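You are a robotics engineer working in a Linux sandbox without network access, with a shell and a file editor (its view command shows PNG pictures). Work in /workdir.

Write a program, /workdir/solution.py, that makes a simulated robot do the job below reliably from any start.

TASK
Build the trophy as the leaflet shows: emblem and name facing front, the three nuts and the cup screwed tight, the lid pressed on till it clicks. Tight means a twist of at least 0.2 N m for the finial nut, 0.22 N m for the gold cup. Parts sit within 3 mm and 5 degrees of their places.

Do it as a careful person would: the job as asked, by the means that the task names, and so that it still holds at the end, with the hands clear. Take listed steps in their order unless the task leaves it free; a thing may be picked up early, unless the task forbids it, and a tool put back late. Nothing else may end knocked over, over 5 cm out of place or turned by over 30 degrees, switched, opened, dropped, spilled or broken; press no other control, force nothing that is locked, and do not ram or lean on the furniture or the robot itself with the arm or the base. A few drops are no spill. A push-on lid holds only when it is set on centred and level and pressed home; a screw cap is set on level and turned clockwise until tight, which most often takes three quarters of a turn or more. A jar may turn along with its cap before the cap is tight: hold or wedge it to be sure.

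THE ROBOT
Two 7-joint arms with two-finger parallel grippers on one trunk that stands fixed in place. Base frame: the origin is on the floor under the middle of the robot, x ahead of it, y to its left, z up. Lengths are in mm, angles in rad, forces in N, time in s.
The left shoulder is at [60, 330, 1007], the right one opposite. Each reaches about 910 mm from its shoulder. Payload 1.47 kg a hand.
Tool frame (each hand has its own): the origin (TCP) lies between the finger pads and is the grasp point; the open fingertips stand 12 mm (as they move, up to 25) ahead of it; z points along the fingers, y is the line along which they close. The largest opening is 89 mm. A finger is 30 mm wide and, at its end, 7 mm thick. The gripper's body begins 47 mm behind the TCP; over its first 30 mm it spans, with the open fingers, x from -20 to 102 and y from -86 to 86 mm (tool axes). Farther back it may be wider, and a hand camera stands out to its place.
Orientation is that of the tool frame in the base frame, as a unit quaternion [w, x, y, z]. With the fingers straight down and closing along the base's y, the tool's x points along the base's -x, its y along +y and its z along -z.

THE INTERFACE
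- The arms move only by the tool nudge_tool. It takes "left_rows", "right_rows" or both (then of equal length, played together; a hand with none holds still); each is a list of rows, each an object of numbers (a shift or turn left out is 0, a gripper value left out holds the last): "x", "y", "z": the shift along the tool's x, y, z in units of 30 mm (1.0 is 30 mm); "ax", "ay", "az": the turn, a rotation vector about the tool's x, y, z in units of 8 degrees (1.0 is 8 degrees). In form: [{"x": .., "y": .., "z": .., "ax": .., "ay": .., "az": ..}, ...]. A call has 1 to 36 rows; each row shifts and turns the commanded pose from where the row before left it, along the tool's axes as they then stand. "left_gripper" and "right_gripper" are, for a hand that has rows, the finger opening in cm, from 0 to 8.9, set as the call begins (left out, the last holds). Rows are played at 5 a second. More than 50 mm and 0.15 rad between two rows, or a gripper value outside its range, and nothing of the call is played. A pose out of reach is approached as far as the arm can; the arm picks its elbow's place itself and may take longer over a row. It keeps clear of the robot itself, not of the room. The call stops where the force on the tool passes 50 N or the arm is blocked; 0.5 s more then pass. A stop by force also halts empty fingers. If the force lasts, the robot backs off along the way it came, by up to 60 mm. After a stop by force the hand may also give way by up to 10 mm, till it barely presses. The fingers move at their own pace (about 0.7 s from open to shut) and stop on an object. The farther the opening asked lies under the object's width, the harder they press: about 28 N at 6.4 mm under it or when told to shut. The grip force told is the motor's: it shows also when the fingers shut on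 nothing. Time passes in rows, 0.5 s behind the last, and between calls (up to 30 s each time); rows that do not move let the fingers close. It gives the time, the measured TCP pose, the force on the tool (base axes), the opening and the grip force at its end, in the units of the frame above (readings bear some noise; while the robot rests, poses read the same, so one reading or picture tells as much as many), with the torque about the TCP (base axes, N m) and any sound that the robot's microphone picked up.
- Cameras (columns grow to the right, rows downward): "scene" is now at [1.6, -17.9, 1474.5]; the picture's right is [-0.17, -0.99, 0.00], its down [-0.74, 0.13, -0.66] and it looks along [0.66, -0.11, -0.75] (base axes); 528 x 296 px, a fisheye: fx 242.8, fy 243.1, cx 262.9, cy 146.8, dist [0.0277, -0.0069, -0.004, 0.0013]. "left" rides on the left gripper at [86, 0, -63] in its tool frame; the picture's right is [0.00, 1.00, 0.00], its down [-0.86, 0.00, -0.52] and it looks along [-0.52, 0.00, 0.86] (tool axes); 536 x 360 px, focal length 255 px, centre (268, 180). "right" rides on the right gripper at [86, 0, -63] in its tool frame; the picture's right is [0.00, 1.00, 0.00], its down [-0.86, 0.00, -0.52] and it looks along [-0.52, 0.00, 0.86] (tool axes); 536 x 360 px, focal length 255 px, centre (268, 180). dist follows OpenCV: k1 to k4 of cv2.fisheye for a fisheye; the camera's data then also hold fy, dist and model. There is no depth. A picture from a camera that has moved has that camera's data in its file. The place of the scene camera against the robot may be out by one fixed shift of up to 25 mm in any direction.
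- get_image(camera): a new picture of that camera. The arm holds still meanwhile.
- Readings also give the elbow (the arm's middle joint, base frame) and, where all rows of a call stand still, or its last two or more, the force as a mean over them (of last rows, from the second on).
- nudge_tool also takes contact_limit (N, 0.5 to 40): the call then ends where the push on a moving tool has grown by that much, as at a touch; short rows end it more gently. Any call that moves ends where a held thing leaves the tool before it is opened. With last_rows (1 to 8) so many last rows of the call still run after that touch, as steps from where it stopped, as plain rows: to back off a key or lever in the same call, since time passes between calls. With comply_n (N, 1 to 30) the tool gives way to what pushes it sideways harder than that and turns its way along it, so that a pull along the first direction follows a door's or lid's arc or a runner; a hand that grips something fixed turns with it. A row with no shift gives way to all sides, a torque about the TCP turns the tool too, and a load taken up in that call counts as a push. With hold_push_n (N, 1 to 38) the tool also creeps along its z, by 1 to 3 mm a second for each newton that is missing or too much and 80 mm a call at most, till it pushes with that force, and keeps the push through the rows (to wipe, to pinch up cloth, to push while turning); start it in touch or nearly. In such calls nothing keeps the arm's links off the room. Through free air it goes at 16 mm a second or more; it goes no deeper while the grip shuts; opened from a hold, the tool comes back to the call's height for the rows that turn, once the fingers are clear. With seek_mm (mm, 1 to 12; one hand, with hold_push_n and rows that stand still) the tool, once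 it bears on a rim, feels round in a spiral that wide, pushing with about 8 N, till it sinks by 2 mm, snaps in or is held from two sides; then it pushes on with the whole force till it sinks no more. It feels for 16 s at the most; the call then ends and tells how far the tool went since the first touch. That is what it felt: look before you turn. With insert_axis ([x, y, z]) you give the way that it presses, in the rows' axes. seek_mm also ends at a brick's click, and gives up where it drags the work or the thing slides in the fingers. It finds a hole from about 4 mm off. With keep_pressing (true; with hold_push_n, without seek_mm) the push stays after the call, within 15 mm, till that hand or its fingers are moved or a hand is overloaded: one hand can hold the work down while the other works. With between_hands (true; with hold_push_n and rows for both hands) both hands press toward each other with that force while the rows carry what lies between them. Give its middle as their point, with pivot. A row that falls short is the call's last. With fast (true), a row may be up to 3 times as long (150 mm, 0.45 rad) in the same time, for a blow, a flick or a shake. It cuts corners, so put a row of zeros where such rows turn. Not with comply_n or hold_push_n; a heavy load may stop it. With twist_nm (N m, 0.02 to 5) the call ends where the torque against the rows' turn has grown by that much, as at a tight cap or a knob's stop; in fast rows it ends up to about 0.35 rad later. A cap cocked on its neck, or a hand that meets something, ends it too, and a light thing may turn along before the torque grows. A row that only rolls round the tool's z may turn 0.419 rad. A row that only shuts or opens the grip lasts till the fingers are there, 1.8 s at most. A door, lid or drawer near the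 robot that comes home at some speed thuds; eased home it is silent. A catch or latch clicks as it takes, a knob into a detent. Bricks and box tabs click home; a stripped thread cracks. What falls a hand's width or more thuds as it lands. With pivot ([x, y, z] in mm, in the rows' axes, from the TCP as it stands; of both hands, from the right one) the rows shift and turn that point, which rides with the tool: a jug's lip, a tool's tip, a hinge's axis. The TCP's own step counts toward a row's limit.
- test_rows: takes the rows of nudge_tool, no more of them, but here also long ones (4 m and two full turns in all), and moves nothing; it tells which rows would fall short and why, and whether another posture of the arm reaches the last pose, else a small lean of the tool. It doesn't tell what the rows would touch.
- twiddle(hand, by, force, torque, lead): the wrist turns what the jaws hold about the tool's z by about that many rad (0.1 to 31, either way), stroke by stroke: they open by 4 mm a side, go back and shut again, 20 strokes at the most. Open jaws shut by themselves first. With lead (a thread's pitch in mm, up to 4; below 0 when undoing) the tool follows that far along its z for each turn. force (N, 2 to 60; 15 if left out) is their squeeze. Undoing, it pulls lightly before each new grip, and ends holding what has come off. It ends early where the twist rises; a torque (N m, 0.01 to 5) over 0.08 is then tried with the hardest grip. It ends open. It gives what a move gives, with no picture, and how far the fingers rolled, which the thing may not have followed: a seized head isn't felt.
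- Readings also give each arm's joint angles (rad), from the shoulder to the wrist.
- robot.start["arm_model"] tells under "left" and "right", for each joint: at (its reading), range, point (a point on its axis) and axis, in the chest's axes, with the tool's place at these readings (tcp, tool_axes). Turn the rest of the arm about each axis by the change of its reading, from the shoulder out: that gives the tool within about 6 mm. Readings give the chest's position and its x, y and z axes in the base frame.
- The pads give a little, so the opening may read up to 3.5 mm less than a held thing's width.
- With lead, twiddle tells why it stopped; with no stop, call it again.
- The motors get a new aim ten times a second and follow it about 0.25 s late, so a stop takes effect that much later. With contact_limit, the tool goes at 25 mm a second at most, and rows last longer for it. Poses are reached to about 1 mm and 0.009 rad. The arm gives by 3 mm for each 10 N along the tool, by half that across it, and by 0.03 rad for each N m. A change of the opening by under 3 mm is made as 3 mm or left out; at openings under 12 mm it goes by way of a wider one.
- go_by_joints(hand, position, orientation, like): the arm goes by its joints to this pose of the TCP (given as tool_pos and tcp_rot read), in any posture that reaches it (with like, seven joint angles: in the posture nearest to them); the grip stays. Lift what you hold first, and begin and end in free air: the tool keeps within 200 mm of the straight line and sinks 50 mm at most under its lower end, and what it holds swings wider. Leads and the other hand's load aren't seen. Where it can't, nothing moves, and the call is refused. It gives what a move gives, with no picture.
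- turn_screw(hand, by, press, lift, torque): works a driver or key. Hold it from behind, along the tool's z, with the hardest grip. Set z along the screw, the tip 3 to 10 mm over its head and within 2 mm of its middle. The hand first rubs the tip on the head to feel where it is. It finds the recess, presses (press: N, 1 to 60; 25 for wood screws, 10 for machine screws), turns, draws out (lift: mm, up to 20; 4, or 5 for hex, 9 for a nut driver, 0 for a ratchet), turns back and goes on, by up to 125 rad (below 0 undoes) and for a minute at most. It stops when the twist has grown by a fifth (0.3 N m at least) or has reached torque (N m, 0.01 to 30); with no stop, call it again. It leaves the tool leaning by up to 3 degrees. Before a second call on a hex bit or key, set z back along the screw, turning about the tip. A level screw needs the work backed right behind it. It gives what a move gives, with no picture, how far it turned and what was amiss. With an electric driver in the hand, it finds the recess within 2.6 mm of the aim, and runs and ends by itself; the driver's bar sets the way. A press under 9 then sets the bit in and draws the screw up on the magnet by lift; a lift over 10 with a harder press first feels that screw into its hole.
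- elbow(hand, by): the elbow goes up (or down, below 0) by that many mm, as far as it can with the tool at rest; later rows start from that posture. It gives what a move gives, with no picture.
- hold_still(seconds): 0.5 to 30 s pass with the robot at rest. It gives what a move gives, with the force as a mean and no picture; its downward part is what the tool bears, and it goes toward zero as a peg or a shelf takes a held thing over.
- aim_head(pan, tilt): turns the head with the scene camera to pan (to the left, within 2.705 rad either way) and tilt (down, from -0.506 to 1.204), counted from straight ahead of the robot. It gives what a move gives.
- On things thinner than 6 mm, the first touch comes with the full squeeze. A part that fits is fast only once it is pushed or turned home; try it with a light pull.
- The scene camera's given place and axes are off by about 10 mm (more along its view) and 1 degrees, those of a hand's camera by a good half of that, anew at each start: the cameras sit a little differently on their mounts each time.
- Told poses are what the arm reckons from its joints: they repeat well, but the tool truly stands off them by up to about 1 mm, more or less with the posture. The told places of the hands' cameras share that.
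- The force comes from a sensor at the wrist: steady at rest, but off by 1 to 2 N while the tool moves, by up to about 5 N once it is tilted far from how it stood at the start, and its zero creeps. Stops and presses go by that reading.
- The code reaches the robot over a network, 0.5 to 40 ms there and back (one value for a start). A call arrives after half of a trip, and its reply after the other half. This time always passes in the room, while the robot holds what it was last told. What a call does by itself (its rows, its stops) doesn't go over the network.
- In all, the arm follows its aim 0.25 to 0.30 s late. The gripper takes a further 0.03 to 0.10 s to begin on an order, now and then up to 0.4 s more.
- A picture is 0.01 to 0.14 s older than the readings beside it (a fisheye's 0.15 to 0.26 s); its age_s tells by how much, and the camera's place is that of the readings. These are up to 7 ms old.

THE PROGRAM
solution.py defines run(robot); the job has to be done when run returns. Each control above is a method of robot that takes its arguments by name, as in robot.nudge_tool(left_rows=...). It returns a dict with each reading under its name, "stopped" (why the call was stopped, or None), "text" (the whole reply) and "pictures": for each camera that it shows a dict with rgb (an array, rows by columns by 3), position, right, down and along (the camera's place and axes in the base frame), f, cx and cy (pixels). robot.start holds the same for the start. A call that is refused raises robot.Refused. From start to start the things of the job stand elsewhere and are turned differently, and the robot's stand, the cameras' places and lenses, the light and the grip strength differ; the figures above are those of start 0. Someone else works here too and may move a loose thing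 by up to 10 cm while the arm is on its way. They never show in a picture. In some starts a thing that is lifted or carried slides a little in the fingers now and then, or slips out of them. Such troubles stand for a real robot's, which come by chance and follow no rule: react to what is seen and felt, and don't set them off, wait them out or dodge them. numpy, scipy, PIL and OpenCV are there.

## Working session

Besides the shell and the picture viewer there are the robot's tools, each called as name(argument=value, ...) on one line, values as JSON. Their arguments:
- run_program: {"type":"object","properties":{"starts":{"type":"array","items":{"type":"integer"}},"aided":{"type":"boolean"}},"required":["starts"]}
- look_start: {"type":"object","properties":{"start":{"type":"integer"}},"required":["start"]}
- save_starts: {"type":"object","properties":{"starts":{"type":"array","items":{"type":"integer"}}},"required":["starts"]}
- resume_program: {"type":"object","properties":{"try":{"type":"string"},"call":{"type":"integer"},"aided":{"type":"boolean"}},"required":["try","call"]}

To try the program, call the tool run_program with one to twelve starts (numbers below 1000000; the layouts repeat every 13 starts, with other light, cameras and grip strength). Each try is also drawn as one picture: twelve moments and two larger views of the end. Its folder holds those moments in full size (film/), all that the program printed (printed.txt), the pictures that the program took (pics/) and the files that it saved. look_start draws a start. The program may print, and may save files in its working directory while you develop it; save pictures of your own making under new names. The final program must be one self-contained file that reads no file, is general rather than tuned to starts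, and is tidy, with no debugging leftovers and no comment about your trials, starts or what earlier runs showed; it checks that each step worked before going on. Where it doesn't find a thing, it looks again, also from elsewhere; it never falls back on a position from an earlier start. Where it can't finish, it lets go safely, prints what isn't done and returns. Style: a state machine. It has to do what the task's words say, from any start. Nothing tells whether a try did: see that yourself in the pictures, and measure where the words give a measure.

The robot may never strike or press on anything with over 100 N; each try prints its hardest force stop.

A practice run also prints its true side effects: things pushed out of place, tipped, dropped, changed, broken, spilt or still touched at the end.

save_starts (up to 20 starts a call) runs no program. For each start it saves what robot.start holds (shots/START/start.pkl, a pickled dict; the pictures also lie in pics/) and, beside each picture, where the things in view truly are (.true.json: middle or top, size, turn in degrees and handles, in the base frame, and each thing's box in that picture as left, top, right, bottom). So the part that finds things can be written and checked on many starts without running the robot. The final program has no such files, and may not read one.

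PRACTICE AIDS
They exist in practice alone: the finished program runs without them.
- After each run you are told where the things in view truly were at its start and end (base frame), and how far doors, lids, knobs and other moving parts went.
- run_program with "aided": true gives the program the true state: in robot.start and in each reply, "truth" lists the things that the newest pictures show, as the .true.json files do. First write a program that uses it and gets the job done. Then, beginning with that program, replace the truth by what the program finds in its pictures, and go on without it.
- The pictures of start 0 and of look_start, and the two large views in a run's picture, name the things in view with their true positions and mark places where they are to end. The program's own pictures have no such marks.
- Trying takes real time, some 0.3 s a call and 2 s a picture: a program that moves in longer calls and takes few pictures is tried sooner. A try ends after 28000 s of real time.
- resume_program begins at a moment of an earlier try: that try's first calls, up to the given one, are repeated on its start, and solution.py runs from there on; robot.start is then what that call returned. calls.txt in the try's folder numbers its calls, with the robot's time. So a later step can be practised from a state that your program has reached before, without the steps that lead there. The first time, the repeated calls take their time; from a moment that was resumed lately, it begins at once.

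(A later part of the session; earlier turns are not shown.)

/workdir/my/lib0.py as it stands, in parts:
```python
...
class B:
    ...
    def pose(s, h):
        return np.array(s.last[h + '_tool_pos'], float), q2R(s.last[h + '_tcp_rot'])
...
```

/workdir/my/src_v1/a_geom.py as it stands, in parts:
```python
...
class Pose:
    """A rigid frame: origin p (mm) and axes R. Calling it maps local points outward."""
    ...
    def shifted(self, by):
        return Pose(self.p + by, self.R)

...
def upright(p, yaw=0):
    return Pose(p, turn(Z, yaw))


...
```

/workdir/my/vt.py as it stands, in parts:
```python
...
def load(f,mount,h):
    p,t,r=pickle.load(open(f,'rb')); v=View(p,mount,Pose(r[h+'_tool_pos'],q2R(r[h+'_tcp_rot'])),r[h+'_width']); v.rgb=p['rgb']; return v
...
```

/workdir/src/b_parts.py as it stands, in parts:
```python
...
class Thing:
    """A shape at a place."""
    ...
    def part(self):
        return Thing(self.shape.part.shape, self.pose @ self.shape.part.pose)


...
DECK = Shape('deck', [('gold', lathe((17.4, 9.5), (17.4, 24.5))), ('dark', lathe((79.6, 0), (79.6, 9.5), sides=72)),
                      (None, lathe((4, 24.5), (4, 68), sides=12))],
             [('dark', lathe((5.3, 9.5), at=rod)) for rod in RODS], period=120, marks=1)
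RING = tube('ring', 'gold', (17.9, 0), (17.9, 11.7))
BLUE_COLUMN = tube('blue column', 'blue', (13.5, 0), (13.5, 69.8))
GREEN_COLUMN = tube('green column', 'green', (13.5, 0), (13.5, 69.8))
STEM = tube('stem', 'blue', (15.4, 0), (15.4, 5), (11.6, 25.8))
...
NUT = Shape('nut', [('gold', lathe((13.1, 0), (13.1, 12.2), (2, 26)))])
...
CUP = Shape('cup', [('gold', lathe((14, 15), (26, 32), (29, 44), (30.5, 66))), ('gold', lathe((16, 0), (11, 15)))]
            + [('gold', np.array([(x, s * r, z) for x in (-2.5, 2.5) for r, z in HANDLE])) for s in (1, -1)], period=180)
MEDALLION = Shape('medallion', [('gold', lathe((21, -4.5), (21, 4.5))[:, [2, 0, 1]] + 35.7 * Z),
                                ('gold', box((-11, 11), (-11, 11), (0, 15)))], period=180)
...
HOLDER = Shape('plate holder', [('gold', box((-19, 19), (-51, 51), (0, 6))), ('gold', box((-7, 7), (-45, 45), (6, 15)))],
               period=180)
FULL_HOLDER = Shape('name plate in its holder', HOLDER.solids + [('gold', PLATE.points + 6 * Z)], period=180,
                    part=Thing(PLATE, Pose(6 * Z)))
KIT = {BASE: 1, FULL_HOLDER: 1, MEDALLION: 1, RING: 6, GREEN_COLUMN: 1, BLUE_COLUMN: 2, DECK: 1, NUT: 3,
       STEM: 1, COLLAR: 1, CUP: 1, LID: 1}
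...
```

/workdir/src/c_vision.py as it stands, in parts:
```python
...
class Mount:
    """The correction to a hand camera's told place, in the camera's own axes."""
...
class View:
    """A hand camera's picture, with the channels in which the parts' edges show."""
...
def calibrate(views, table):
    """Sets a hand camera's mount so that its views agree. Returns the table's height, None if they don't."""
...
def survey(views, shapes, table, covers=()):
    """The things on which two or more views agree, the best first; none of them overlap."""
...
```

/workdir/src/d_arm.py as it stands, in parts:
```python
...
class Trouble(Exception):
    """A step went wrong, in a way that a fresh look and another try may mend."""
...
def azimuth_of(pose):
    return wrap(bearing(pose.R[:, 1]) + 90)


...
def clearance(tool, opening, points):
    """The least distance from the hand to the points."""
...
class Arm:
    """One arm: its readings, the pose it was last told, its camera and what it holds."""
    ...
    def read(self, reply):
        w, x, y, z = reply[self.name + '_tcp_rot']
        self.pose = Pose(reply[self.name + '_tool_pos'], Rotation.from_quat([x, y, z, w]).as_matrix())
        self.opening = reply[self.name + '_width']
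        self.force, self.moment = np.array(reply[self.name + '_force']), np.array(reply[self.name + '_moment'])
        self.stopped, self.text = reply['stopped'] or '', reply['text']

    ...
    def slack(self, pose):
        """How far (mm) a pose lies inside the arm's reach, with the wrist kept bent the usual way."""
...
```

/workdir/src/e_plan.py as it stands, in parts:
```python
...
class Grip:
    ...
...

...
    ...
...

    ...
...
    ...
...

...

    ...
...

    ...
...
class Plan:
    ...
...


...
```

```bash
    `bearings` are the hand's azimuths against the part's own axes, None if any will do.
    `square` tells that the fingers turn the part square to themselves; `play` is how far they open to let go.
    """

    def __init__(self, width, low, tilts, bearings=None, square=False, play=10):
        self.width, self.low, self.tilts, self.bearings, self.square, self.play = width, low, tilts, bearings, square, play
        self.opening = width + 18

    def tool(self, part, azimuth, tilt):
        back, R = np.clip(tilt / 3.5, -8, 8), pointing(azimuth, tilt)
        height = self.low + (16 - abs(back)) * abs(math.sin(math.radians(tilt)))
        return Pose(part.p + height * Z - R @ (-back, 0, fingertip(self.width)), R)

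    def tilted(self, tilts):
        return Grip(self.width, self.low, tilts, self.bearings, self.square, self.play)


MILD, ANY = (0, 8, 16, 24), (0, 8, 16, 24, 32, 40, -12, -24)
BESIDE_HANDLES = [side * angle for side in (1, -1) for angle in (60, 75, 90, 105, 120)]
GRIPS = {PLATE: Grip(4.2, 16, [0], (-90, 90), square=True), MEDALLION: Grip(9, 48, [0], (-90, 90), square=True, play=6),
         RING: Grip(35, 1.5, MILD), GREEN_COLUMN: Grip(26, 44, MILD), BLUE_COLUMN: Grip(26, 44, MILD),
         DECK: Grip(33.5, 11, MILD), NUT: Grip(25.7, 3, [0]), STEM: Grip(30.8, 1.5, MILD), COLLAR: Grip(29, 1.5, MILD),
         CUP: Grip(60.8, 45, [0], BESIDE_HANDLES, play=17), LID: Grip(14.6, 18.5, MILD)}
SHIFTING_GRIPS = {shape: grip.tilted(ANY) for shape, grip in GRIPS.items() if shape is not PLATE}
SHIFTING_GRIPS[MEDALLION] = Grip(42, 26, ANY, (0, 180), square=True)


class Step:
    """One part to fit. `seat` is its place on the base; `entry` is how far above that it meets its rod, slot or thread.

    `drop` is how far above the seat the hand has to stop; `yaws` are the turns at which the part may be set on.
    """

    def __init__(self, where, shape, seat, entry, drop=0, yaws=range(-165, 166, 15), finish='set'):
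        self.name, self.shape, self.seat = f'{where} {shape.name}'.strip(), shape, np.array(seat, float)
        self.entry, self.drop, self.yaws, self.finish = entry, drop, yaws, finish


def on_rods(tier, shapes, height, **details):
    return [Step(f'{tier} {where}'.strip(), shape, rod + height * Z, ROD_TOP - height, **details)
            for where, shape, rod in zip(('rear', 'right', 'left'), shapes, RODS)]


STEPS = [Step('', PLATE, (SLOT_X, 0, SLAB_TOP), 7.5, yaws=[0]),
         Step('', MEDALLION, (0, 0, SLAB_TOP), 7.5, drop=1.5, yaws=[0]),
         *on_rods('lower', [RING] * 3, SLAB_TOP, drop=48),
         *on_rods('', [GREEN_COLUMN, BLUE_COLUMN, BLUE_COLUMN], 41),
         *on_rods('upper', [RING] * 3, 111),
         Step('', DECK, 123 * Z, 18, yaws=(0, 120, -120)),
         *on_rods('', [NUT] * 3, 132.5, drop=8.5, yaws=[160], finish='screw'),
         Step('', STEM, 147.5 * Z, 43.5),
         Step('', COLLAR, 173.3 * Z, 17.7),
         Step('', CUP, 183 * Z, 8, drop=8, yaws=[34], finish='screw'),
         Step('', LID, 244.2 * Z, 4.8, finish='press')]


# ---------------------------------------------------------------- planning

WORK = np.array([635, -56, 0])  # where the base is within an upright hand's reach, and still wholly on the table
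PICK_HOVER, SEAT_HOVER = 55, 10


class Bench:
    """What is known of the table: the base with the parts fitted to it, the loose things, the leaflet behind."""

    def __init__(self):
        self.table, self.base, self.fitted, self.loose = 740, None, [], []
        self.deck_shift = np.zeros(3)  # the deck has some play on the rods
        self.ys = np.arange(-60, 520, 12)
        self.back = np.full(len(self.ys), 765.0)  # up to this x, the table is known to be free of the leaflet

    def seat(self, step, yaw=0):
        on_deck = step.seat[2] > 120 and flat(step.seat) < 1
        return (self.base.pose @ upright(step.seat, yaw)).shifted(self.deck_shift * on_deck)

    @property
    def trophy(self):
        return [self.base] + [Thing(step.shape, self.seat(step)) for step in self.fitted] if self.base else []

    def solids(self, things=None):
        return [points for thing in (self.trophy + self.loose if things is None else things) for points in thing.solids]

    def obstacles(self, without=None):
        leaflet = [np.c_[self.back + 0.55 * h, self.ys, np.full(len(self.ys), self.table + h)] for h in range(0, 300, 12)]
        return np.vstack(leaflet + [thing.skin for thing in self.trophy + self.loose if thing is not without])

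    def wanted(self):
        """How many things of each kind should still be loose."""
        counts = {kind: count - sum(step.shape is kind.part.shape for step in self.fitted) for kind, count in KIT.items()}
        counts[HOLDER], counts[BASE] = 1 - counts[FULL_HOLDER], int(not self.fitted)
        return {kind: count for kind, count in counts.items() if count}

    def take_stock(self, found):
        """Takes over what a survey has found; a known thing that it missed is kept."""
        known, self.loose = self.loose + [self.base] * bool(self.base), []
        found = [thing for thing in found if 540 < thing.pose.p[0] < 1000 and -650 < thing.pose.p[1] < 590]
        missed = [thing for thing in known if all(flat(thing.middle - other.middle) > 20 for other in found)]
        for kind, count in self.wanted().items():
            things = [thing for thing in found + missed if thing.shape is kind][:count]
            if kind is not BASE:
                self.loose += things
            elif things:
                self.base = things[0]
        for x, y, _ in (thing.pose.p for thing in self.loose):
            self.back = np.maximum(self.back, x + 25 - 0.35 * abs(self.ys - y))

    def missing(self):
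        things = self.loose + [self.base] * bool(self.base)
        return [kind for kind, count in self.wanted().items() if sum(thing.shape is kind for thing in things) < count]

    def spares(self, shape):
        return [thing for thing in self.loose if thing.part.shape is shape]

    def zone(self, centre, radius):
        """A round patch of the table, short of the leaflet."""
        points = lathe((radius, self.table), at=centre * (1, 1, 0))
        points[:, 0] = np.minimum(points[:, 0], np.interp(points[:, 1], self.ys, self.back, left=2000))
        return points

    @property
    def base_placed(self):
        return bool(self.fitted) or (flat(self.base.pose.p - WORK) < 3 and abs(self.base.pose.yaw) < 3)

    def sweep(self):
        """The corners of the base where it stands and at the work place."""
        corners = box((-88, 82), (-81, 81), [0])
        return np.vstack([self.base.pose(corners), corners + WORK + self.table * Z])

    def sweep_gap(self, points):
        sides = ConvexHull(self.sweep()[:, :2]).equations
        return (points[..., :2] @ sides[:, :2].T + sides[:, 2]).max(-1)

    def in_the_way(self):
        """The loose things that the base would push, or that would be hard to take once the trophy stands beside them."""
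        return [thing for thing in self.loose if self.sweep_gap(thing.skin).min() < (-2 if thing.shape is DECK else 10)
                or flat(thing.pose.p - WORK) < 138]

    def free_spots(self, thing, arm):
        """Places for a thing that leave room round it and that the arm reaches with an upright hand, the best first."""
        radius = thing.shape.radius
        spots = box(np.arange(572 + radius, 760, 12), np.arange(-560, 490, 12), [self.table])
        gaps = cKDTree(self.obstacles(thing)[:, :2]).query(spots[:, :2])[0] - radius
        merits = np.minimum(gaps, 55) - 0.04 * np.linalg.norm(spots - thing.pose.p, axis=1)
        apart = (np.linalg.norm((spots - WORK)[:, :2], axis=1) > 150 + radius) & (self.sweep_gap(spots) > 35 + radius)
        for i in np.argsort(-merits):
            if apart[i] and gaps[i] > 15 and arm.slack(Pose(spots[i] + 150 * Z, pointing(0))) > 15:
                yield spots[i]

    def route(self, arm, goal, opening):
        """The lowest clear way to a pose, as the poses of its rise and those of the rest."""
        points = self.obstacles()
        tree = cKDTree(points) if arm.load else None
        hanging = arm.load.skin if arm.load else box((-16, 16), (-50, 50), [25])

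        def gap(poses, width):
            gaps = [clearance(pose, width, points) for pose in poses]
            gaps += [tree.query(pose(hanging), distance_upper_bound=25)[0].min() for pose in poses if tree]
            return min(gaps, default=25)

        best, tried = (4, None), None
        for height in range(85, 400, 15):
            lifts = [max(self.table + height - end(hanging)[:, 2].min(), 0) for end in (arm.aim, goal)]
            if lifts == tried:
                continue
            tried, first, last = lifts, arm.aim.shifted(lifts[0] * Z), goal.shifted(lifts[1] * Z)
            rise, over, fall = ([arm.within_reach(pose) for pose in arm.line(b, step, a)] if needed else []
                                for a, b, step, needed in ((arm.aim, first, 22, lifts[0]), (first, last, 30, True),
                                                           (last, goal, 22, lifts[1])))
            least = min(gap(over, max(opening, arm.opening)), gap(rise, arm.opening) + 9, gap(fall, opening) + 9)
            if least > best[0]:
                best = least, (rise, over + fall)
            if least > 12:
                break
        if best[1] is None:
            raise Trouble(f'there is no clear way for the {arm.name} hand')
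        return best[1]


class Plan:
    """How an arm takes a thing, and where it takes it: to a step's seat or to a spot on the table."""

    def __init__(self, arm, thing, grip, azimuth, tilt):
        self.arm, self.thing, self.grip, self.tilt = arm, thing, grip, tilt
        self.bearing = wrap(azimuth - thing.part.pose.yaw) if thing.part.shape.period else 0
        self.azimuth, self.step, self.place = azimuth, None, None
        self.hold = self.tool.inverse @ self.part

    @property
    def part(self):
        """The part's pose where it stands; a round one counts as facing the hand's way."""
        part = self.thing.part
        return part.pose if part.shape.period else upright(part.pose.p, self.azimuth)

    @property
    def tool(self):
        return self.grip.tool(self.part, self.part.yaw + self.bearing, self.tilt)


def picks(bench, arms, things, grip):
    """The ways to take one of the things: those with ample room first, and among them the easiest."""
    options = []
    for thing, arm, tilt in itertools.product(things, arms, grip.tilts):
        part = thing.part.pose
        for azimuth in [wrap(part.yaw + b) for b in grip.bearings] if grip.bearings else range(-165, 166, 15):
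            tool = grip.tool(part, azimuth, tilt)
            slack = min(arm.slack(tool), arm.slack(tool.shifted(PICK_HOVER * Z)))
            if slack > 1:
                effort = (abs(tilt) + 0.08 * abs(azimuth - arm.radial(part.p)) + max(12 - slack, 0)
                          + 0.05 * abs(part.p[1] - arm.shoulder[1]) + 0.1 * flat(part.p - WORK))
                options.append((effort, (arm, thing, grip, azimuth, tilt), tool))
    obstacles = {thing: bench.obstacles(thing) for thing in things}
    tight = []
    for _, option, tool in sorted(options, key=lambda entry: entry[0]):
        gap = min(clearance(tool.shifted(h * Z), grip.opening, obstacles[option[1]]) for h in (0, 28, PICK_HOVER))
        if gap > 13:
            yield Plan(*option)
        elif gap > 3:
            tight.append((gap, option))
    for _, option in sorted(tight, key=lambda entry: -entry[0]):
        yield Plan(*option)


def landing(arm, hold, opening, places, heights, obstacles):
    """The best of these poses for a held part that has to pass through the heights above it; None if none will do."""
    best = -np.inf, None
    for place in places:
        tools = [(place @ hold.inverse).shifted(h * Z) for h in heights]
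        slack = min(map(arm.slack, tools))
        if slack > 0:
            gap = min(clearance(tool, opening, obstacles) for tool in tools)
            merit = min(gap, 12) + min(slack, 12) / 2 - 0.03 * abs(azimuth_of(tools[0]) - arm.radial(place.p))
            if gap > 1 and merit > best[0]:
                best = merit, place
    return best[1]


def plan_step(bench, arms, step):
    """A plan that takes a spare part straight to the step's seat; None if there is none."""
    grip, failed = GRIPS[step.shape], set()
    seats = [bench.seat(step, yaw) for yaw in step.yaws]
    for plan in picks(bench, arms, bench.spares(step.shape), grip):
        stance = plan.arm, plan.tilt, round(plan.bearing)
        if stance in failed or (step.finish == 'screw' and plan.hold.inverse.yaw + step.yaws[0] < 0):
            continue
        plan.step, plan.place = step, landing(plan.arm, plan.hold, grip.width + grip.play, seats,
                                              (step.drop, step.entry + SEAT_HOVER), bench.obstacles(plan.thing))
        if plan.place:
            return plan
        failed.add(stance)
    return None


def spot_for(bench, arms, arm, thing, hold, opening):
    """Where an arm can set down a part that it holds so, handy for its own step; None if there is no such place."""
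    shape = thing.part.shape
    home = arms[next(step for step in STEPS if step.shape is shape).seat[2] > 120]
    yaws = range(-30, 31, 15) if shape is MEDALLION else range(-180, 180, 20)
    obstacles = bench.obstacles(thing)
    for spot in itertools.islice(bench.free_spots(thing, home), 60):
        place = landing(arm, hold, opening, [upright(spot, yaw) for yaw in yaws], (0, PICK_HOVER), obstacles)
        if place:
            return place
    return None


def plan_shift(bench, arms, things):
    """A plan that sets one of the things down at a handier place; None if there is none."""
    for thing in things:
        grip, failed = SHIFTING_GRIPS.get(thing.part.shape), set()
        for plan in picks(bench, arms, [thing], grip) if grip else ():
            if (plan.arm, plan.tilt) not in failed:
                plan.place = spot_for(bench, arms, plan.arm, thing, plan.hold, grip.opening)
                if plan.place:
                    return plan
                failed.add((plan.arm, plan.tilt))
    return None
EOF
cat > src/f_job.py <<'EOF'


# ---------------------------------------------------------------- the job

# Views for the left hand, as (place, azimuth, tilt); the right hand takes their mirror images.
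SURVEY = [((720, 400, 1010), 5, 31), ((720, 140, 1010), -15, 25), ((640, 230, 930), -85, 12),
          ((640, 260, 930), 70, 12), ((780, 280, 930), 0, 34), ((690, 300, 930), 0, 0)]
SEARCH = [((620, 480, 960), 0, 10), ((770, 470, 950), 20, 34), ((560, 300, 960), 0, 0), ((580, 130, 950), -30, 5),
          ((760, 120, 950), -40, 34), ((560, 170, 930), -70, 30)]
PITCH = 1.25
TIGHT = 0.3  # N m; the leaflet asks for 0.2 on the nuts and 0.22 on the cup
MOST_SETBACKS = 25


class Builder:
    """The state machine: each state does one piece of the job, checks it, and returns the next state."""

    def __init__(self, robot):
        self.robot, self.bench = robot, Bench()
        self.arms = Arm(robot, 'left'), Arm(robot, 'right')
        self.arm = self.arms[0]  # the one at work; the other one rests
        self.plan = None
        self.seated = self.fastened = False  # how far the present step's part has got
        self.located_by = None  # the arm whose camera last placed the base
        self.fresh = False  # nothing has been moved since the last survey
        self.setbacks = self.searches = 0

    def run(self, state=None):
        state = state or self.ready
        while state:
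            try:
                state = state()
            except (Trouble, self.robot.Refused) as trouble:
                print('Setback:', trouble)
                self.setbacks += 1
                state = self.recover if self.setbacks < MOST_SETBACKS else self.give_up

    @property
    def step(self):
        return STEPS[len(self.bench.fitted)]

    # ------------------------------------------------------------ moving and looking

    def use(self, arm):
        if arm is not self.arm:
            self.travel(self.arm.rest)
            self.arm = arm
        return arm

    def travel(self, goal, opening=None):
        arm = self.arm
        rise, rest = self.bench.route(arm, goal, opening or arm.opening)
        if opening and rise:
            arm.follow(rise)
            rise = []
        arm.follow(rise + rest, opening)

    def look_from(self, pose):
        """A picture from this pose, or from as near above it as there is room."""
        obstacles = self.bench.obstacles()
        poses = (self.arm.within_reach(pose.shifted(lift * Z)) for lift in range(0, 300, 15))
        self.travel(next((p for p in poses if clearance(p, 89, obstacles) > 20), self.arm.rest), 89)
        return self.arm.look()

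    def locate(self, extra=()):
        """Places the base anew, by a look from above it. Returns that view."""
        arm, bench = self.arm, self.bench
        base, *parts = bench.trophy + list(extra)
        top = max(thing.skin[:, 2].max() for thing in [base] + parts)
        view = self.look_from(Pose((*base.pose.p[:2], top + 60), pointing(arm.radial(base.pose.p), 17)))
        guide = next((part for part in parts if part.shape is DECK), base)
        trial = Thing(guide.shape, guide.pose)
        above = [part for part in parts if part is not guide and part.middle[2] > guide.pose.p[2]]
        (share, seen), = fit([view], [trial], [freedom(x=5, y=5, rz=4 * (guide is base))], spans=(10, 6, 3, 2),
                             covers=bench.solids(above))
        if share < 0.45 or seen < 40:
            raise Trouble(f'the {guide.shape.name} is not where it was')
        if guide is base:
            base.pose = trial.pose
        else:
            shift = (trial.pose.p - base.pose.p) * (1, 1, 0)
            bench.deck_shift = shift / max(flat(shift), 1)
            base.pose = base.pose.shifted(shift - bench.deck_shift)
        self.located_by = arm
        return view

    def check_zone(self, view, zone, known):
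        if not self.fresh and strays(view, zone, self.bench.solids() + known):
            raise Trouble('something has been put in the way')

    def check_hold(self):
        """Looks at the held part; says whether it still sits in the fingers as it was taken."""
        arm, seen = self.arm, self.arm.held
        view, before = arm.look(), seen.pose
        (share, _), = fit([view], [seen], [freedom(x=3, z=3, ry=4, axes=arm.pose.R)], spans=(10, 6, 3, 2))
        slid = share > 0.5 and (flat(seen.pose.p - before.p) > 2.5 or abs(seen.pose.lean - before.lean) > 4)
        if slid:
            arm.load.pose = arm.pose.inverse @ seen.pose
        return not slid

    def above_place(self):
        return self.arm.held.pose.p[2] - self.plan.place.p[2]

    def over_place(self, height):
        """The tool's pose that holds the part at this height above its place."""
        return (self.plan.place @ self.arm.load.pose.inverse).shifted(height * Z)

    def let_go(self, opening, lift):
        arm = self.arm
        arm.load = None
        arm.set_grip(opening)
        arm.move(arm.within_reach(arm.aim.shifted(lift * Z)))

    # ------------------------------------------------------------ states: finding out what to do

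    def ready(self):
        for arm in self.arms:
            arm.go_by_joints(arm.rest)
        return self.take_stock

    def take_stock(self):
        """Looks over the table with both hands' cameras, and from more places while something is missing."""
        bench, views = self.bench, {arm: [] for arm in self.arms}
        covers = bench.solids(bench.trophy + self.on_seat()) if bench.fitted else ()
        for stations in SURVEY, SEARCH:
            for arm in sorted(self.arms, key=lambda a: a is not self.arm):
                self.use(arm)
                views[arm] += [self.look_from(Pose((x, y * arm.side, z), pointing(azimuth * arm.side, tilt)))
                               for (x, y, z), azimuth, tilt in stations]
                if not arm.mount.known:
                    bench.table = calibrate(views[arm], bench.table) or bench.table
            if all(arm.mount.known for arm in self.arms):
                bench.take_stock(survey(sum(views.values(), []), bench.wanted(), bench.table, covers))
                if not set(bench.missing()) - {thing.shape for thing in self.on_seat()}:
                    break
        if bench.base is None:
            raise Trouble('the base is not to be seen')
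        self.fresh, self.located_by = True, None
        return self.inspect

    def on_seat(self):
        """The present step's part at its seat, if it has been left there."""
        return [Thing(self.step.shape, self.bench.seat(self.step, self.plan.place.yaw - self.bench.base.pose.yaw))
                ] if self.seated else []

    def inspect(self):
        """Looks at the trophy; a step counts as done when its part is seen at its seat."""
        bench = self.bench
        if self.seated:
            view = self.locate(self.on_seat())
            part, = self.on_seat()
            if not shows(view, part):
                if not self.fresh:
                    raise Trouble(f'the {self.step.name} is not to be seen at its seat')
                self.seated = self.step.shape in [kind.part.shape for kind in bench.missing()]
        if self.seated and not self.fastened:
            return self.regrip
        if self.seated:
            print('Fitted:', self.step.name)
            bench.fitted.append(self.step)
        self.seated = self.fastened = False
        return self.choose if len(bench.fitted) < len(STEPS) else self.park

    def choose(self):
        """Decides what comes next: making room, bringing the base near, or the leaflet's next step."""
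        bench, step = self.bench, self.step
        if not bench.base_placed:
            self.plan = plan_shift(bench, self.arms, bench.in_the_way())
            return self.fetch if self.plan else self.drag
        spares = bench.spares(step.shape)
        if not spares:
            self.searches += 1
            if self.searches > 2:
                print(f'The {step.name} is not to be found.')
                return self.give_up
            return self.take_stock
        neighbours = [thing for thing in bench.loose if thing not in spares and flat(thing.middle - spares[0].middle) < 130]
        self.plan = plan_step(bench, self.arms, step) or plan_shift(bench, self.arms, spares + neighbours)
        if not self.plan:
            raise Trouble(f'there is no way to take the {step.name}')
        if self.plan.step and self.located_by is not self.use(self.plan.arm):
            self.locate()
        return self.fetch

    # ------------------------------------------------------------ states: handling

    def drag(self):
        """Draws the base to the work place by the frame of its slot."""
        arm, bench = self.use(self.arms[1]), self.bench
        self.check_zone(self.locate(), bench.sweep(), [])
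        base = bench.base
        tool = base.pose @ Pose((SLOT_X, 0, SLAB_TOP + 1 + fingertip(15)), pointing(-90))
        self.travel(tool.shifted(25 * Z), 32)
        if not shows(arm.look(), base):
            raise Trouble('the base has been moved')
        tool = base.pose @ Pose((SLOT_X, 0, SLAB_TOP + 1 + fingertip(15)), pointing(-90))
        arm.move(tool.shifted(20 * Z))
        arm.lower(20, 6, 4)
        if arm.pose.p[2] > tool.p[2] + 3:
            raise Trouble('the fingers met something above the slot')
        arm.set_grip(5)
        if abs(arm.opening - 14) > 4:
            raise Trouble('the fingers missed the slot')
        hold = arm.pose.inverse @ base.pose
        way = (WORK - base.pose.p) * (1, 1.2, 0)  # the pads creep along the frame
        goal = upright(base.pose.p + way) @ hold.inverse
        self.fresh = False
        arm.play(arm.line(goal, 6))
        for _ in range(2):
            arm.nudge((goal.p - arm.pose.p) * (1, 1, 0))
        arm.nudge(arm.pose.p - arm.aim.p)
        base.pose = upright((*WORK[:2], bench.table)).shifted((arm.pose.p - goal.p) * (1, 1, 0))
        self.let_go(32, 25)
        self.locate()
        return self.choose

    def fetch(self):
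        """Takes the planned thing off the table."""
        plan, bench = self.plan, self.bench
        arm, thing, grip = self.use(plan.arm), plan.thing, plan.grip
        self.travel(plan.tool.shifted(PICK_HOVER * Z), grip.opening)
        view = arm.look()
        if not shows(view, thing):
            bench.loose.remove(thing)
            raise Trouble(f'the {thing.shape.name} is not where it was')
        self.check_zone(view, bench.zone(thing.pose.p, thing.shape.radius + 45), [])
        tool, self.fresh = plan.tool, False
        arm.move(tool.shifted(40 * Z))
        arm.lower(arm.pose.p[2] - tool.p[2], 5, 5)
        if arm.pose.p[2] > tool.p[2] + 3:
            raise Trouble(f'the fingers met something on their way down to the {thing.shape.name}')
        arm.set_grip(grip.width - 8)
        if abs(arm.opening - grip.width) > 2.8:
            bench.loose.remove(thing)
            raise Trouble(f'the fingers missed the {thing.shape.name}')
        hold = arm.pose.inverse @ plan.part
        arm.load = Thing(thing.part.shape, Pose(hold.p * (1, 0, 1), plan.hold.R if grip.square else hold.R))
        arm.gripped = arm.opening
        bench.loose.remove(thing)
        if thing.shape is FULL_HOLDER:
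            bench.loose.append(Thing(HOLDER, thing.pose))
        arm.move(arm.aim.shifted(40 * Z))
        return self.offer if plan.step else self.set_down

    def set_down(self):
        """Stands the held part on the table."""
        arm, bench, plan = self.arm, self.bench, self.plan
        self.travel(self.over_place(PICK_HOVER))
        self.check_hold()
        arm.move(self.over_place(PICK_HOVER - 10))
        if not arm.lower(PICK_HOVER, 4, 4) or self.above_place() > 9:
            raise Trouble(f'the {arm.load.shape.name} did not come to stand on the table')
        thing = Thing(arm.load.shape, upright((*arm.held.pose.p[:2], bench.table), arm.held.pose.yaw))
        bench.loose.append(thing)
        self.let_go(plan.grip.opening, PICK_HOVER)
        if not shows(arm.look(), thing):
            bench.loose.remove(thing)
            raise Trouble(f'the {thing.shape.name} does not stand where it was set down')
        return self.choose

    def offer(self):
        """Brings the held part over its seat."""
        plan, step = self.plan, self.plan.step
        plan.place = self.bench.seat(step, min(step.yaws, key=lambda yaw: abs(wrap(
            yaw + self.bench.base.pose.yaw - plan.place.yaw))))
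        self.travel(self.over_place(step.entry + SEAT_HOVER))
        if not self.check_hold():
            raise Trouble(f'the {step.name} has slid in the fingers')
        self.arm.settle(self.over_place(step.entry + 3))
        return {'set': self.slide_on, 'screw': self.start_thread, 'press': self.press}[step.finish]

    def slide_on(self):
        """Lets the part down into its slot or over its rod, feeling for the way where it meets a rim."""
        arm, step, grip = self.arm, self.plan.step, self.plan.grip
        arm.lower(8, 5, 1.5)
        for _ in range(8):
            if self.above_place() > step.entry - 3:
                arm.play([arm.aim], hold_push_n=8, seek_mm=4, insert_axis=(arm.aim.R.T @ -Z).tolist())
                if self.above_place() > step.entry - 3:
                    break
            if self.above_place() > step.drop + 0.8:
                arm.nudge(0.3 * arm.force * (1, 1, 0))
                arm.lower(self.above_place() - step.drop + 2 * (not step.drop), 6, 3)
            if self.above_place() < step.drop + 1.5:
                self.seated = self.fastened = True
                self.let_go(grip.width + grip.play, step.entry + SEAT_HOVER - self.above_place())
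                return self.inspect
        raise Trouble(f'the {step.name} does not go on')

    def start_thread(self):
        """Sets the part on its thread and turns it till a light pull shows that the thread has taken."""
        arm, step = self.arm, self.plan.step
        for offset in [(0, 0)] + [2.2 * turn(Z, angle)[:2, 0] for angle in (0, 180, 90, 270)]:
            if flat(offset):
                arm.settle(self.over_place(step.entry + 3).shifted((*offset, 0)))
            weight = arm.force[2]
            arm.lower(12, 4, 1)
            arm.nudge(-1.5 * Z)
            stroke = min(azimuth_of(arm.aim) - arm.azimuths(arm.aim.p)[0], 280)
            arm.spin(-stroke, stroke / 360 * PITCH)
            arm.nudge(5.5 * Z)
            if arm.force[2] < weight - 2.5:
                arm.nudge(-4 * Z)
                arm.load, self.seated = None, True
                return self.wind
            arm.nudge(2 * Z)
            arm.spin(stroke)
        raise Trouble(f'the thread of the {step.name} does not take')

    def wind(self):
        """Runs the part down its thread, stroke by stroke, till the twist rises."""
        arm, step, grip = self.arm, self.plan.step, self.plan.grip
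        for _ in range(14):
            start = arm.aim
            if step.shape is CUP:  # the fingers go back over its handles
                stroke, up = 180, start.shifted(22 * Z)
                back = [Pose(up.p, turn(Z, angle) @ up.R) for angle in np.linspace(0, stroke, 9)]
                arm.play([start] * 3 + back + [back[-1].shifted(-22 * Z)], grip.width + grip.play)
            else:
                stroke = arm.azimuths(start.p)[1] - 4 - azimuth_of(start)
                arm.spin(stroke, grip=grip.width + 8)
            if not arm.spin(-stroke, stroke / 360 * PITCH, grip.width - 20, twist_nm=0.13):
                break
        return self.tighten

    def tighten(self):
        """Turns the part on till the wrist feels the twist that is asked for, and checks that it is down."""
        arm, step, grip = self.arm, self.plan.step, self.plan.grip
        if step.shape is CUP:
            arm.set_grip(grip.width + 8)
            zero = arm.moment[2]
            arm.set_grip(grip.width - 20)
            for _ in range(40):
                if arm.moment[2] - zero >= TIGHT:
                    self.fastened = True
                    break
                arm.spin(-1.5)
        else:
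            for _ in range(3):
                arm.twiddle(by=2, force=25, torque=TIGHT + 0.02, lead=PITCH)
                self.fastened = 'torque asked for' in arm.stopped
                if self.fastened:
                    break
        height = (arm.pose @ self.plan.hold).p[2] - self.plan.place.p[2]
        self.let_go(grip.width + grip.play, step.entry + SEAT_HOVER)
        if not self.fastened or height > 4:
            self.fastened = False
            raise Trouble(f'the {step.name} is not screwed down tight')
        return self.inspect

    def press(self):
        """Sets the lid on and presses it straight down till it clicks."""
        arm, step, grip = self.arm, self.plan.step, self.plan.grip
        weight = arm.force * 1
        arm.lower(12, 5, 1)
        touch = arm.aim
        while not self.fastened and arm.force[2] - weight[2] < 40 and touch.p[2] - arm.aim.p[2] < 45:
            arm.nudge(0.3 * (arm.force - weight) * (1, 1, 0) - 4 * Z)
            self.fastened = 'snap' in arm.text or 'click' in arm.text
        arm.play(arm.line(Pose((*touch.p[:2], arm.pose.p[2]), touch.R), 12))
        if not self.fastened:
            raise Trouble('the lid does not click')
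        self.seated = True
        self.let_go(grip.width + grip.play, 25)
        return self.inspect

    def regrip(self):
        """Takes hold again of a part that sits on its thread and is not yet tight."""
        plan = self.plan
        arm, grip = self.use(plan.arm), plan.grip
        part, = self.on_seat()
        azimuth = -120
        if part.shape is CUP:
            view = self.locate([part])
            turned = [Thing(CUP, upright(part.pose.p, yaw)) for yaw in range(0, 180, 5)]
            yaw = max(turned, key=lambda cup: coverage(view, cup, view.hidden())).pose.yaw
            azimuth = wrap(yaw + 90 + 30, 180) - 30
        tool = grip.tool(part.pose.shifted(2 * Z), azimuth, 0)
        self.travel(tool.shifted(20 * Z), grip.width + grip.play)
        if arm.lower(20, 5, 4):
            raise Trouble(f'the fingers do not get down beside the {plan.step.name}')
        return self.wind

    # ------------------------------------------------------------ states: mending and ending

    def recover(self):
        """Gets the hand clear and empty, and then looks at everything anew."""
        arm, bench, plan = self.arm, self.bench, self.plan
        if arm.load:
            if plan.step and flat(arm.held.pose.p - plan.place.p) < 30:
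                arm.move(arm.aim.shifted(max(plan.step.entry + SEAT_HOVER - self.above_place(), 0) * Z))
            plan.step, self.located_by = None, None
            plan.place = spot_for(bench, self.arms, arm, arm.held, arm.load.pose, plan.grip.opening)
            if not plan.place:
                raise Trouble(f'there is no room to set down the {arm.load.shape.name}')
            return self.set_down
        arm.set_grip(arm.opening + 10)
        return self.take_stock

    def park(self):
        self.travel(self.arm.rest)
        print('The trophy is built.')

    def give_up(self):
        """Lets go where nothing falls far, and tells what is left."""
        arm = self.arm
        print('Not done:', ', '.join(step.name for step in STEPS[len(self.bench.fitted):]))
        try:
            if arm.load:
                arm.lower(arm.held.pose.p[2] - self.bench.table + 5, 4, 5)
                self.let_go(arm.opening + 12, PICK_HOVER)
            self.travel(arm.rest)
        except (Trouble, self.robot.Refused) as trouble:
            print('The hand stays where it is:', trouble)


def run(robot):
    Builder(robot).run()
EOF
cat > my/build.sh <<'EOF'
#!/bin/sh
cd /workdir; cat src/a_geom.py src/b_parts.py src/c_vision.py src/d_arm.py src/e_plan.py src/f_job.py "$@" > solution.py; python3 -c "import ast;ast.parse(open('/workdir/solution.py').read())"
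EOF
my/build.sh && wc -l solution.py && ls shots shots/0 shots/0/pics && python3 -c "
import json;d=json.load(open('/workdir/shots/0/pics/000_scene.true.json'));print(d['things'][0]);print([t['name'] for t in d['things']])"
```

```text
1439 solution.py
shots:
0
1
10
11
12
2
3
4
5
6
7
8
9

shots/0:
pics
start.pkl

shots/0/pics:
000_left.json
000_left.png
000_left.true.json
000_right.json
000_right.png
000_right.true.json
000_scene.json
000_scene.png
000_scene.true.json
{'name': 'gold ring', 'centre': [610.0, 43.0, 746.0], 'size': [36.0, 34.0, 12.0], 'yaw': -80.0, 'tilt': 0, 'foot_top_z': [740.0, 752.0], 'box': [217, 144, 227, 153]}
['gold ring', 'gold ring', 'blue column', 'gold ring', 'gold ring', 'blue column', 'gold ring', 'gold ring', 'green column', 'emblem medallion', 'name plate', 'trophy deck', 'cup stem', 'finial nut', 'finial nut', 'finial nut']
```

```bash
cd /workdir && cat > my/lib.py <<'EOF'
import sys,glob,pickle,json,time
for f in ('a_geom','b_parts','c_vision','d_arm','e_plan','f_job'): exec(compile(open(f'/workdir/src/{f}.py').read(),f,'exec'))
cv2.setNumThreads(1)
NAMES={'gold ring':RING,'blue column':BLUE_COLUMN,'green column':GREEN_COLUMN,'emblem medallion':MEDALLION,'name plate':FULL_HOLDER,'trophy deck':DECK,'cup stem':STEM,'finial nut':NUT,'gold cup':CUP}
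def truth(s):
    tr={}
    for f in glob.glob(f'/workdir/shots/{s%13}/pics/*.true.json'):
        for o in json.load(open(f))['things']: tr[(o['name'],tuple(o['centre']))]=o
    return list(tr.values())
EOF
cat > my/t7.py <<'EOF'
from lib import *
from collections import Counter
for s in range(13):
    c=Counter(o['name'] for o in truth(s)); print(s,dict(c))
print([o for o in truth(1) if o['name'] not in ('gold ring','blue column','finial nut')])
EOF
cd my && python3 t7.py
```

```text
0 {'gold ring': 6, 'blue column': 2, 'green column': 1, 'emblem medallion': 1, 'name plate': 1, 'trophy deck': 1, 'cup stem': 1, 'finial nut': 3}
1 {'gold ring': 6, 'blue column': 2, 'green column': 1, 'emblem medallion': 1, 'name plate': 1, 'trophy deck': 1, 'cup stem': 1, 'green collar': 1, 'finial nut': 2}
2 {'gold ring': 6, 'blue column': 2, 'green column': 1, 'emblem medallion': 1, 'name plate': 1, 'trophy deck': 1, 'cup stem': 1, 'green collar': 1, 'finial nut': 2}
3 {'gold ring': 6, 'blue column': 2, 'green column': 1, 'emblem medallion': 1, 'name plate': 1, 'trophy deck': 1, 'cup stem': 1, 'green collar': 1, 'finial nut': 2}
4 {'gold ring': 6, 'blue column': 2, 'green column': 1, 'emblem medallion': 1, 'name plate': 1, 'trophy deck': 1, 'cup stem': 1, 'green collar': 1, 'finial nut': 2}
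5 {'gold ring': 6, 'blue column': 2, 'green column': 1, 'emblem medallion': 1, 'name plate': 1, 'trophy deck': 1, 'cup stem': 1, 'green collar': 1, 'finial nut': 2}
6 {'gold ring': 6, 'blue column': 2, 'green column': 1, 'emblem medallion': 1, 'name plate': 1, 'trophy deck': 1, 'cup stem': 1, 'green collar': 1, 'finial nut': 2}
7 {'gold ring': 6, 'blue column': 2, 'green column': 1, 'emblem medallion': 1, 'name plate': 1, 'trophy deck': 1, 'cup stem': 1, 'green collar': 1, 'finial nut': 2}
8 {'gold ring': 6, 'blue column': 2, 'green column': 1, 'emblem medallion': 1, 'name plate': 1, 'trophy deck': 1, 'cup stem': 1, 'green collar': 1, 'finial nut': 2}
9 {'gold ring': 6, 'blue column': 2, 'green column': 1, 'emblem medallion': 1, 'name plate': 1, 'trophy deck': 1, 'cup stem': 1, 'green collar': 1, 'finial nut': 2}
10 {'gold ring': 6, 'blue column': 2, 'green column': 1, 'emblem medallion': 1, 'name plate': 1, 'trophy deck': 1, 'cup stem': 1, 'green collar': 1, 'finial nut': 2}
11 {'gold ring': 6, 'blue column': 2, 'green column': 1, 'emblem medallion': 1, 'name plate': 1, 'trophy deck': 1, 'cup stem': 1, 'green collar': 1, 'finial nut': 2}
12 {'gold ring': 6, 'blue column': 2, 'green column': 1, 'emblem medallion': 1, 'name plate': 1, 'trophy deck': 1, 'cup stem': 1, 'green collar': 1, 'finial nut': 2}
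[{'name': 'green column', 'centre': [773.0, 288.0, 775.0], 'size': [27.0, 26.0, 70.0], 'yaw': -99.0, 'tilt': 0, 'foot_top_z': [740.0, 810.0], 'box': [294, 259, 313, 301]}, {'name': 'emblem medallion', 'centre': [746.0, 370.0, 768.0], 'size': [42.0, 22.0, 57.0], 'yaw': -83.0, 'tilt': 0, 'foot_top_z': [740.0, 797.0], 'box': [339, 250, 364, 282]}, {'name': 'name plate', 'centre': [631.0, 416.0, 763.0], 'size': [80.0, 4.0, 34.0], 'yaw': -71.0, 'tilt': 0, 'foot_top_z': [746.0, 780.0], 'box': [362, 202, 422, 228]}, {'name': 'trophy deck', 'centre': [743.0, -234.0, 774.0], 'size': [160.0, 160.0, 68.0], 'yaw': -100.0, 'tilt': 0, 'foot_top_z': [740.0, 808.0], 'box': [0, 220, 70, 284]}, {'name': 'cup stem', 'centre': [607.0, -342.0, 753.0], 'size': [31.0, 29.0, 26.0], 'yaw': -104.0, 'tilt': 0, 'foot_top_z': [740.0, 766.0]}, {'name': 'green collar', 'centre': [587.0, -443.0, 745.0], 'size': [30.0, 29.0, 10.0], 'yaw': -92.0, 'tilt': 0, 'foot_top_z': [740.0, 750.0]}]
```

```bash
cd /workdir && cat >> my/lib.py <<'EOF'
def q2R(q): return Rotation.from_quat([q[1],q[2],q[3],q[0]]).as_matrix()
def load(f,mount,h):
    p,t,r=pickle.load(open(f,'rb')); v=View(p,mount,Pose(r[h+'_tool_pos'],q2R(r[h+'_tcp_rot'])),r[h+'_width']); v.rgb=p['rgb']; return v
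class Fake:
    start=pickle.load(open('/workdir/shots/0/start.pkl','rb'))
EOF
cat > my/t8.py <<'EOF'
from lib import *
import os
def stock(s):
    f=f'/workdir/my/stock{s}.pkl'
    if not os.path.exists(f):
        VV=[]
        for h in ('left','right'):
            m=Mount(); V=[load(f'/workdir/runs/010_start{s}/{h[0]}{i:02d}.pkl',m,h) for i in range(6)]; calibrate(V,740); VV+=V
        pickle.dump([(t.shape.name,t.pose.p,t.pose.R) for t in survey(VV,KIT,740)],open(f,'wb'))
    return [Thing({k.name:k for k in KIT}[k],Pose(p,R)) for k,p,R in pickle.load(open(f,'rb'))]
def one(s):
    out=[]; b=Bench(); F=stock(s); b.take_stock(F); arms=Arm(Fake,'left'),Arm(Fake,'right'); t0=time.time()
    out.append('%d found %d missing %s'%(s,len(F),[k.name for k in b.missing()]))
    for a in arms: a.aim=a.pose=a.rest
    def go(a,g,o):
        r,f=b.route(a,g,o); top=max(p.p[2] for p in r+f); a.aim=a.pose=g; a.opening=o; return top
    def do(p):
        a=p.arm; go(a,p.tool.shifted(PICK_HOVER*Z),p.grip.opening); gap=clearance(p.tool,p.grip.opening,b.obstacles(p.thing)); own=clearance(p.tool,p.grip.opening,p.thing.skin)
        b.loose.remove(p.thing); a.load=Thing(p.thing.part.shape,p.hold); a.aim=p.tool.shifted(40*Z); a.opening=p.grip.width
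        if p.thing.shape is FULL_HOLDER: b.loose.append(Thing(HOLDER,p.thing.pose))
        g=p.place@p.hold.inverse; h=p.step.entry+SEAT_HOVER if p.step else PICK_HOVER
        top=go(a,g.shifted(h*Z),p.grip.width); a.load=None; a.opening=p.grip.width+p.grip.play
        g2=clearance(g.shifted(p.step.drop*Z) if p.step else g,a.opening,b.obstacles())
        if p.step: b.fitted.append(p.step)
        else: b.loose.append(Thing(p.thing.shape,p.place))
        if VERB or not p.step: out.append('  %-18s %s %s az %4.0f tilt %3d gap %2.0f own %2.0f -> %s az %4.0f gap %2.0f slack %2.0f top %.0f'%(p.step.name if p.step else '*'+p.thing.shape.name,a.name[0],p.thing.pose.p[:2].round(),p.azimuth,p.tilt,gap,own,p.place.p[:2].round(),azimuth_of(g),g2,a.slack(g.shifted(h*Z)),top))
    try:
        while True:
            p=plan_shift(b,arms,b.in_the_way())
            if not p: break
            do(p)
        if b.in_the_way(): out.append('  STILL IN WAY')
        b.base.pose=upright(WORK+740*Z)
        for step in STEPS:
            for k in range(4):
                sp=b.spares(step.shape); p=plan_step(b,arms,step) or plan_shift(b,arms,sp)
                if not p: raise Trouble('no plan '+step.name)
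                do(p)
                if p.step: break
            else: raise Trouble('loop '+step.name)
    except Trouble as e: out.append('  TROUBLE %s'%e)
    out[0]+=' time %.1f'%(time.time()-t0)
    return '\n'.join(out)
if __name__=='__main__':
    from multiprocessing import Pool
    L=[int(a) for a in sys.argv[1:]] or [0,1,2,3,4,5,6,8,9,11]; VERB=len(L)==1
    for r in Pool(2).imap(one,L): print(r,flush=True)
EOF
cd my && time python3 t8.py 0 && time python3 t8.py
```

```text
multiprocessing.pool.RemoteTraceback: 
"""
Traceback (most recent call last):
  File "/workdir/my/t8.py", line 29, in one
    p=plan_shift(b,arms,b.in_the_way())
  File "e_plan", line 279, in plan_shift
  File "e_plan", line 263, in spot_for
TypeError: tuple indices must be integers or slices, not numpy.bool
"""

The above exception was the direct cause of the following exception:

Traceback (most recent call last):
  File "/workdir/my/t8.py", line 47, in <module>
    for r in Pool(2).imap(one,L): print(r,flush=True)
             ~~~~~~~~~~~~^^^^^^^
TypeError: tuple indices must be integers or slices, not numpy.bool

real	0m18.081s
user	0m18.048s
sys	0m0.195s
```

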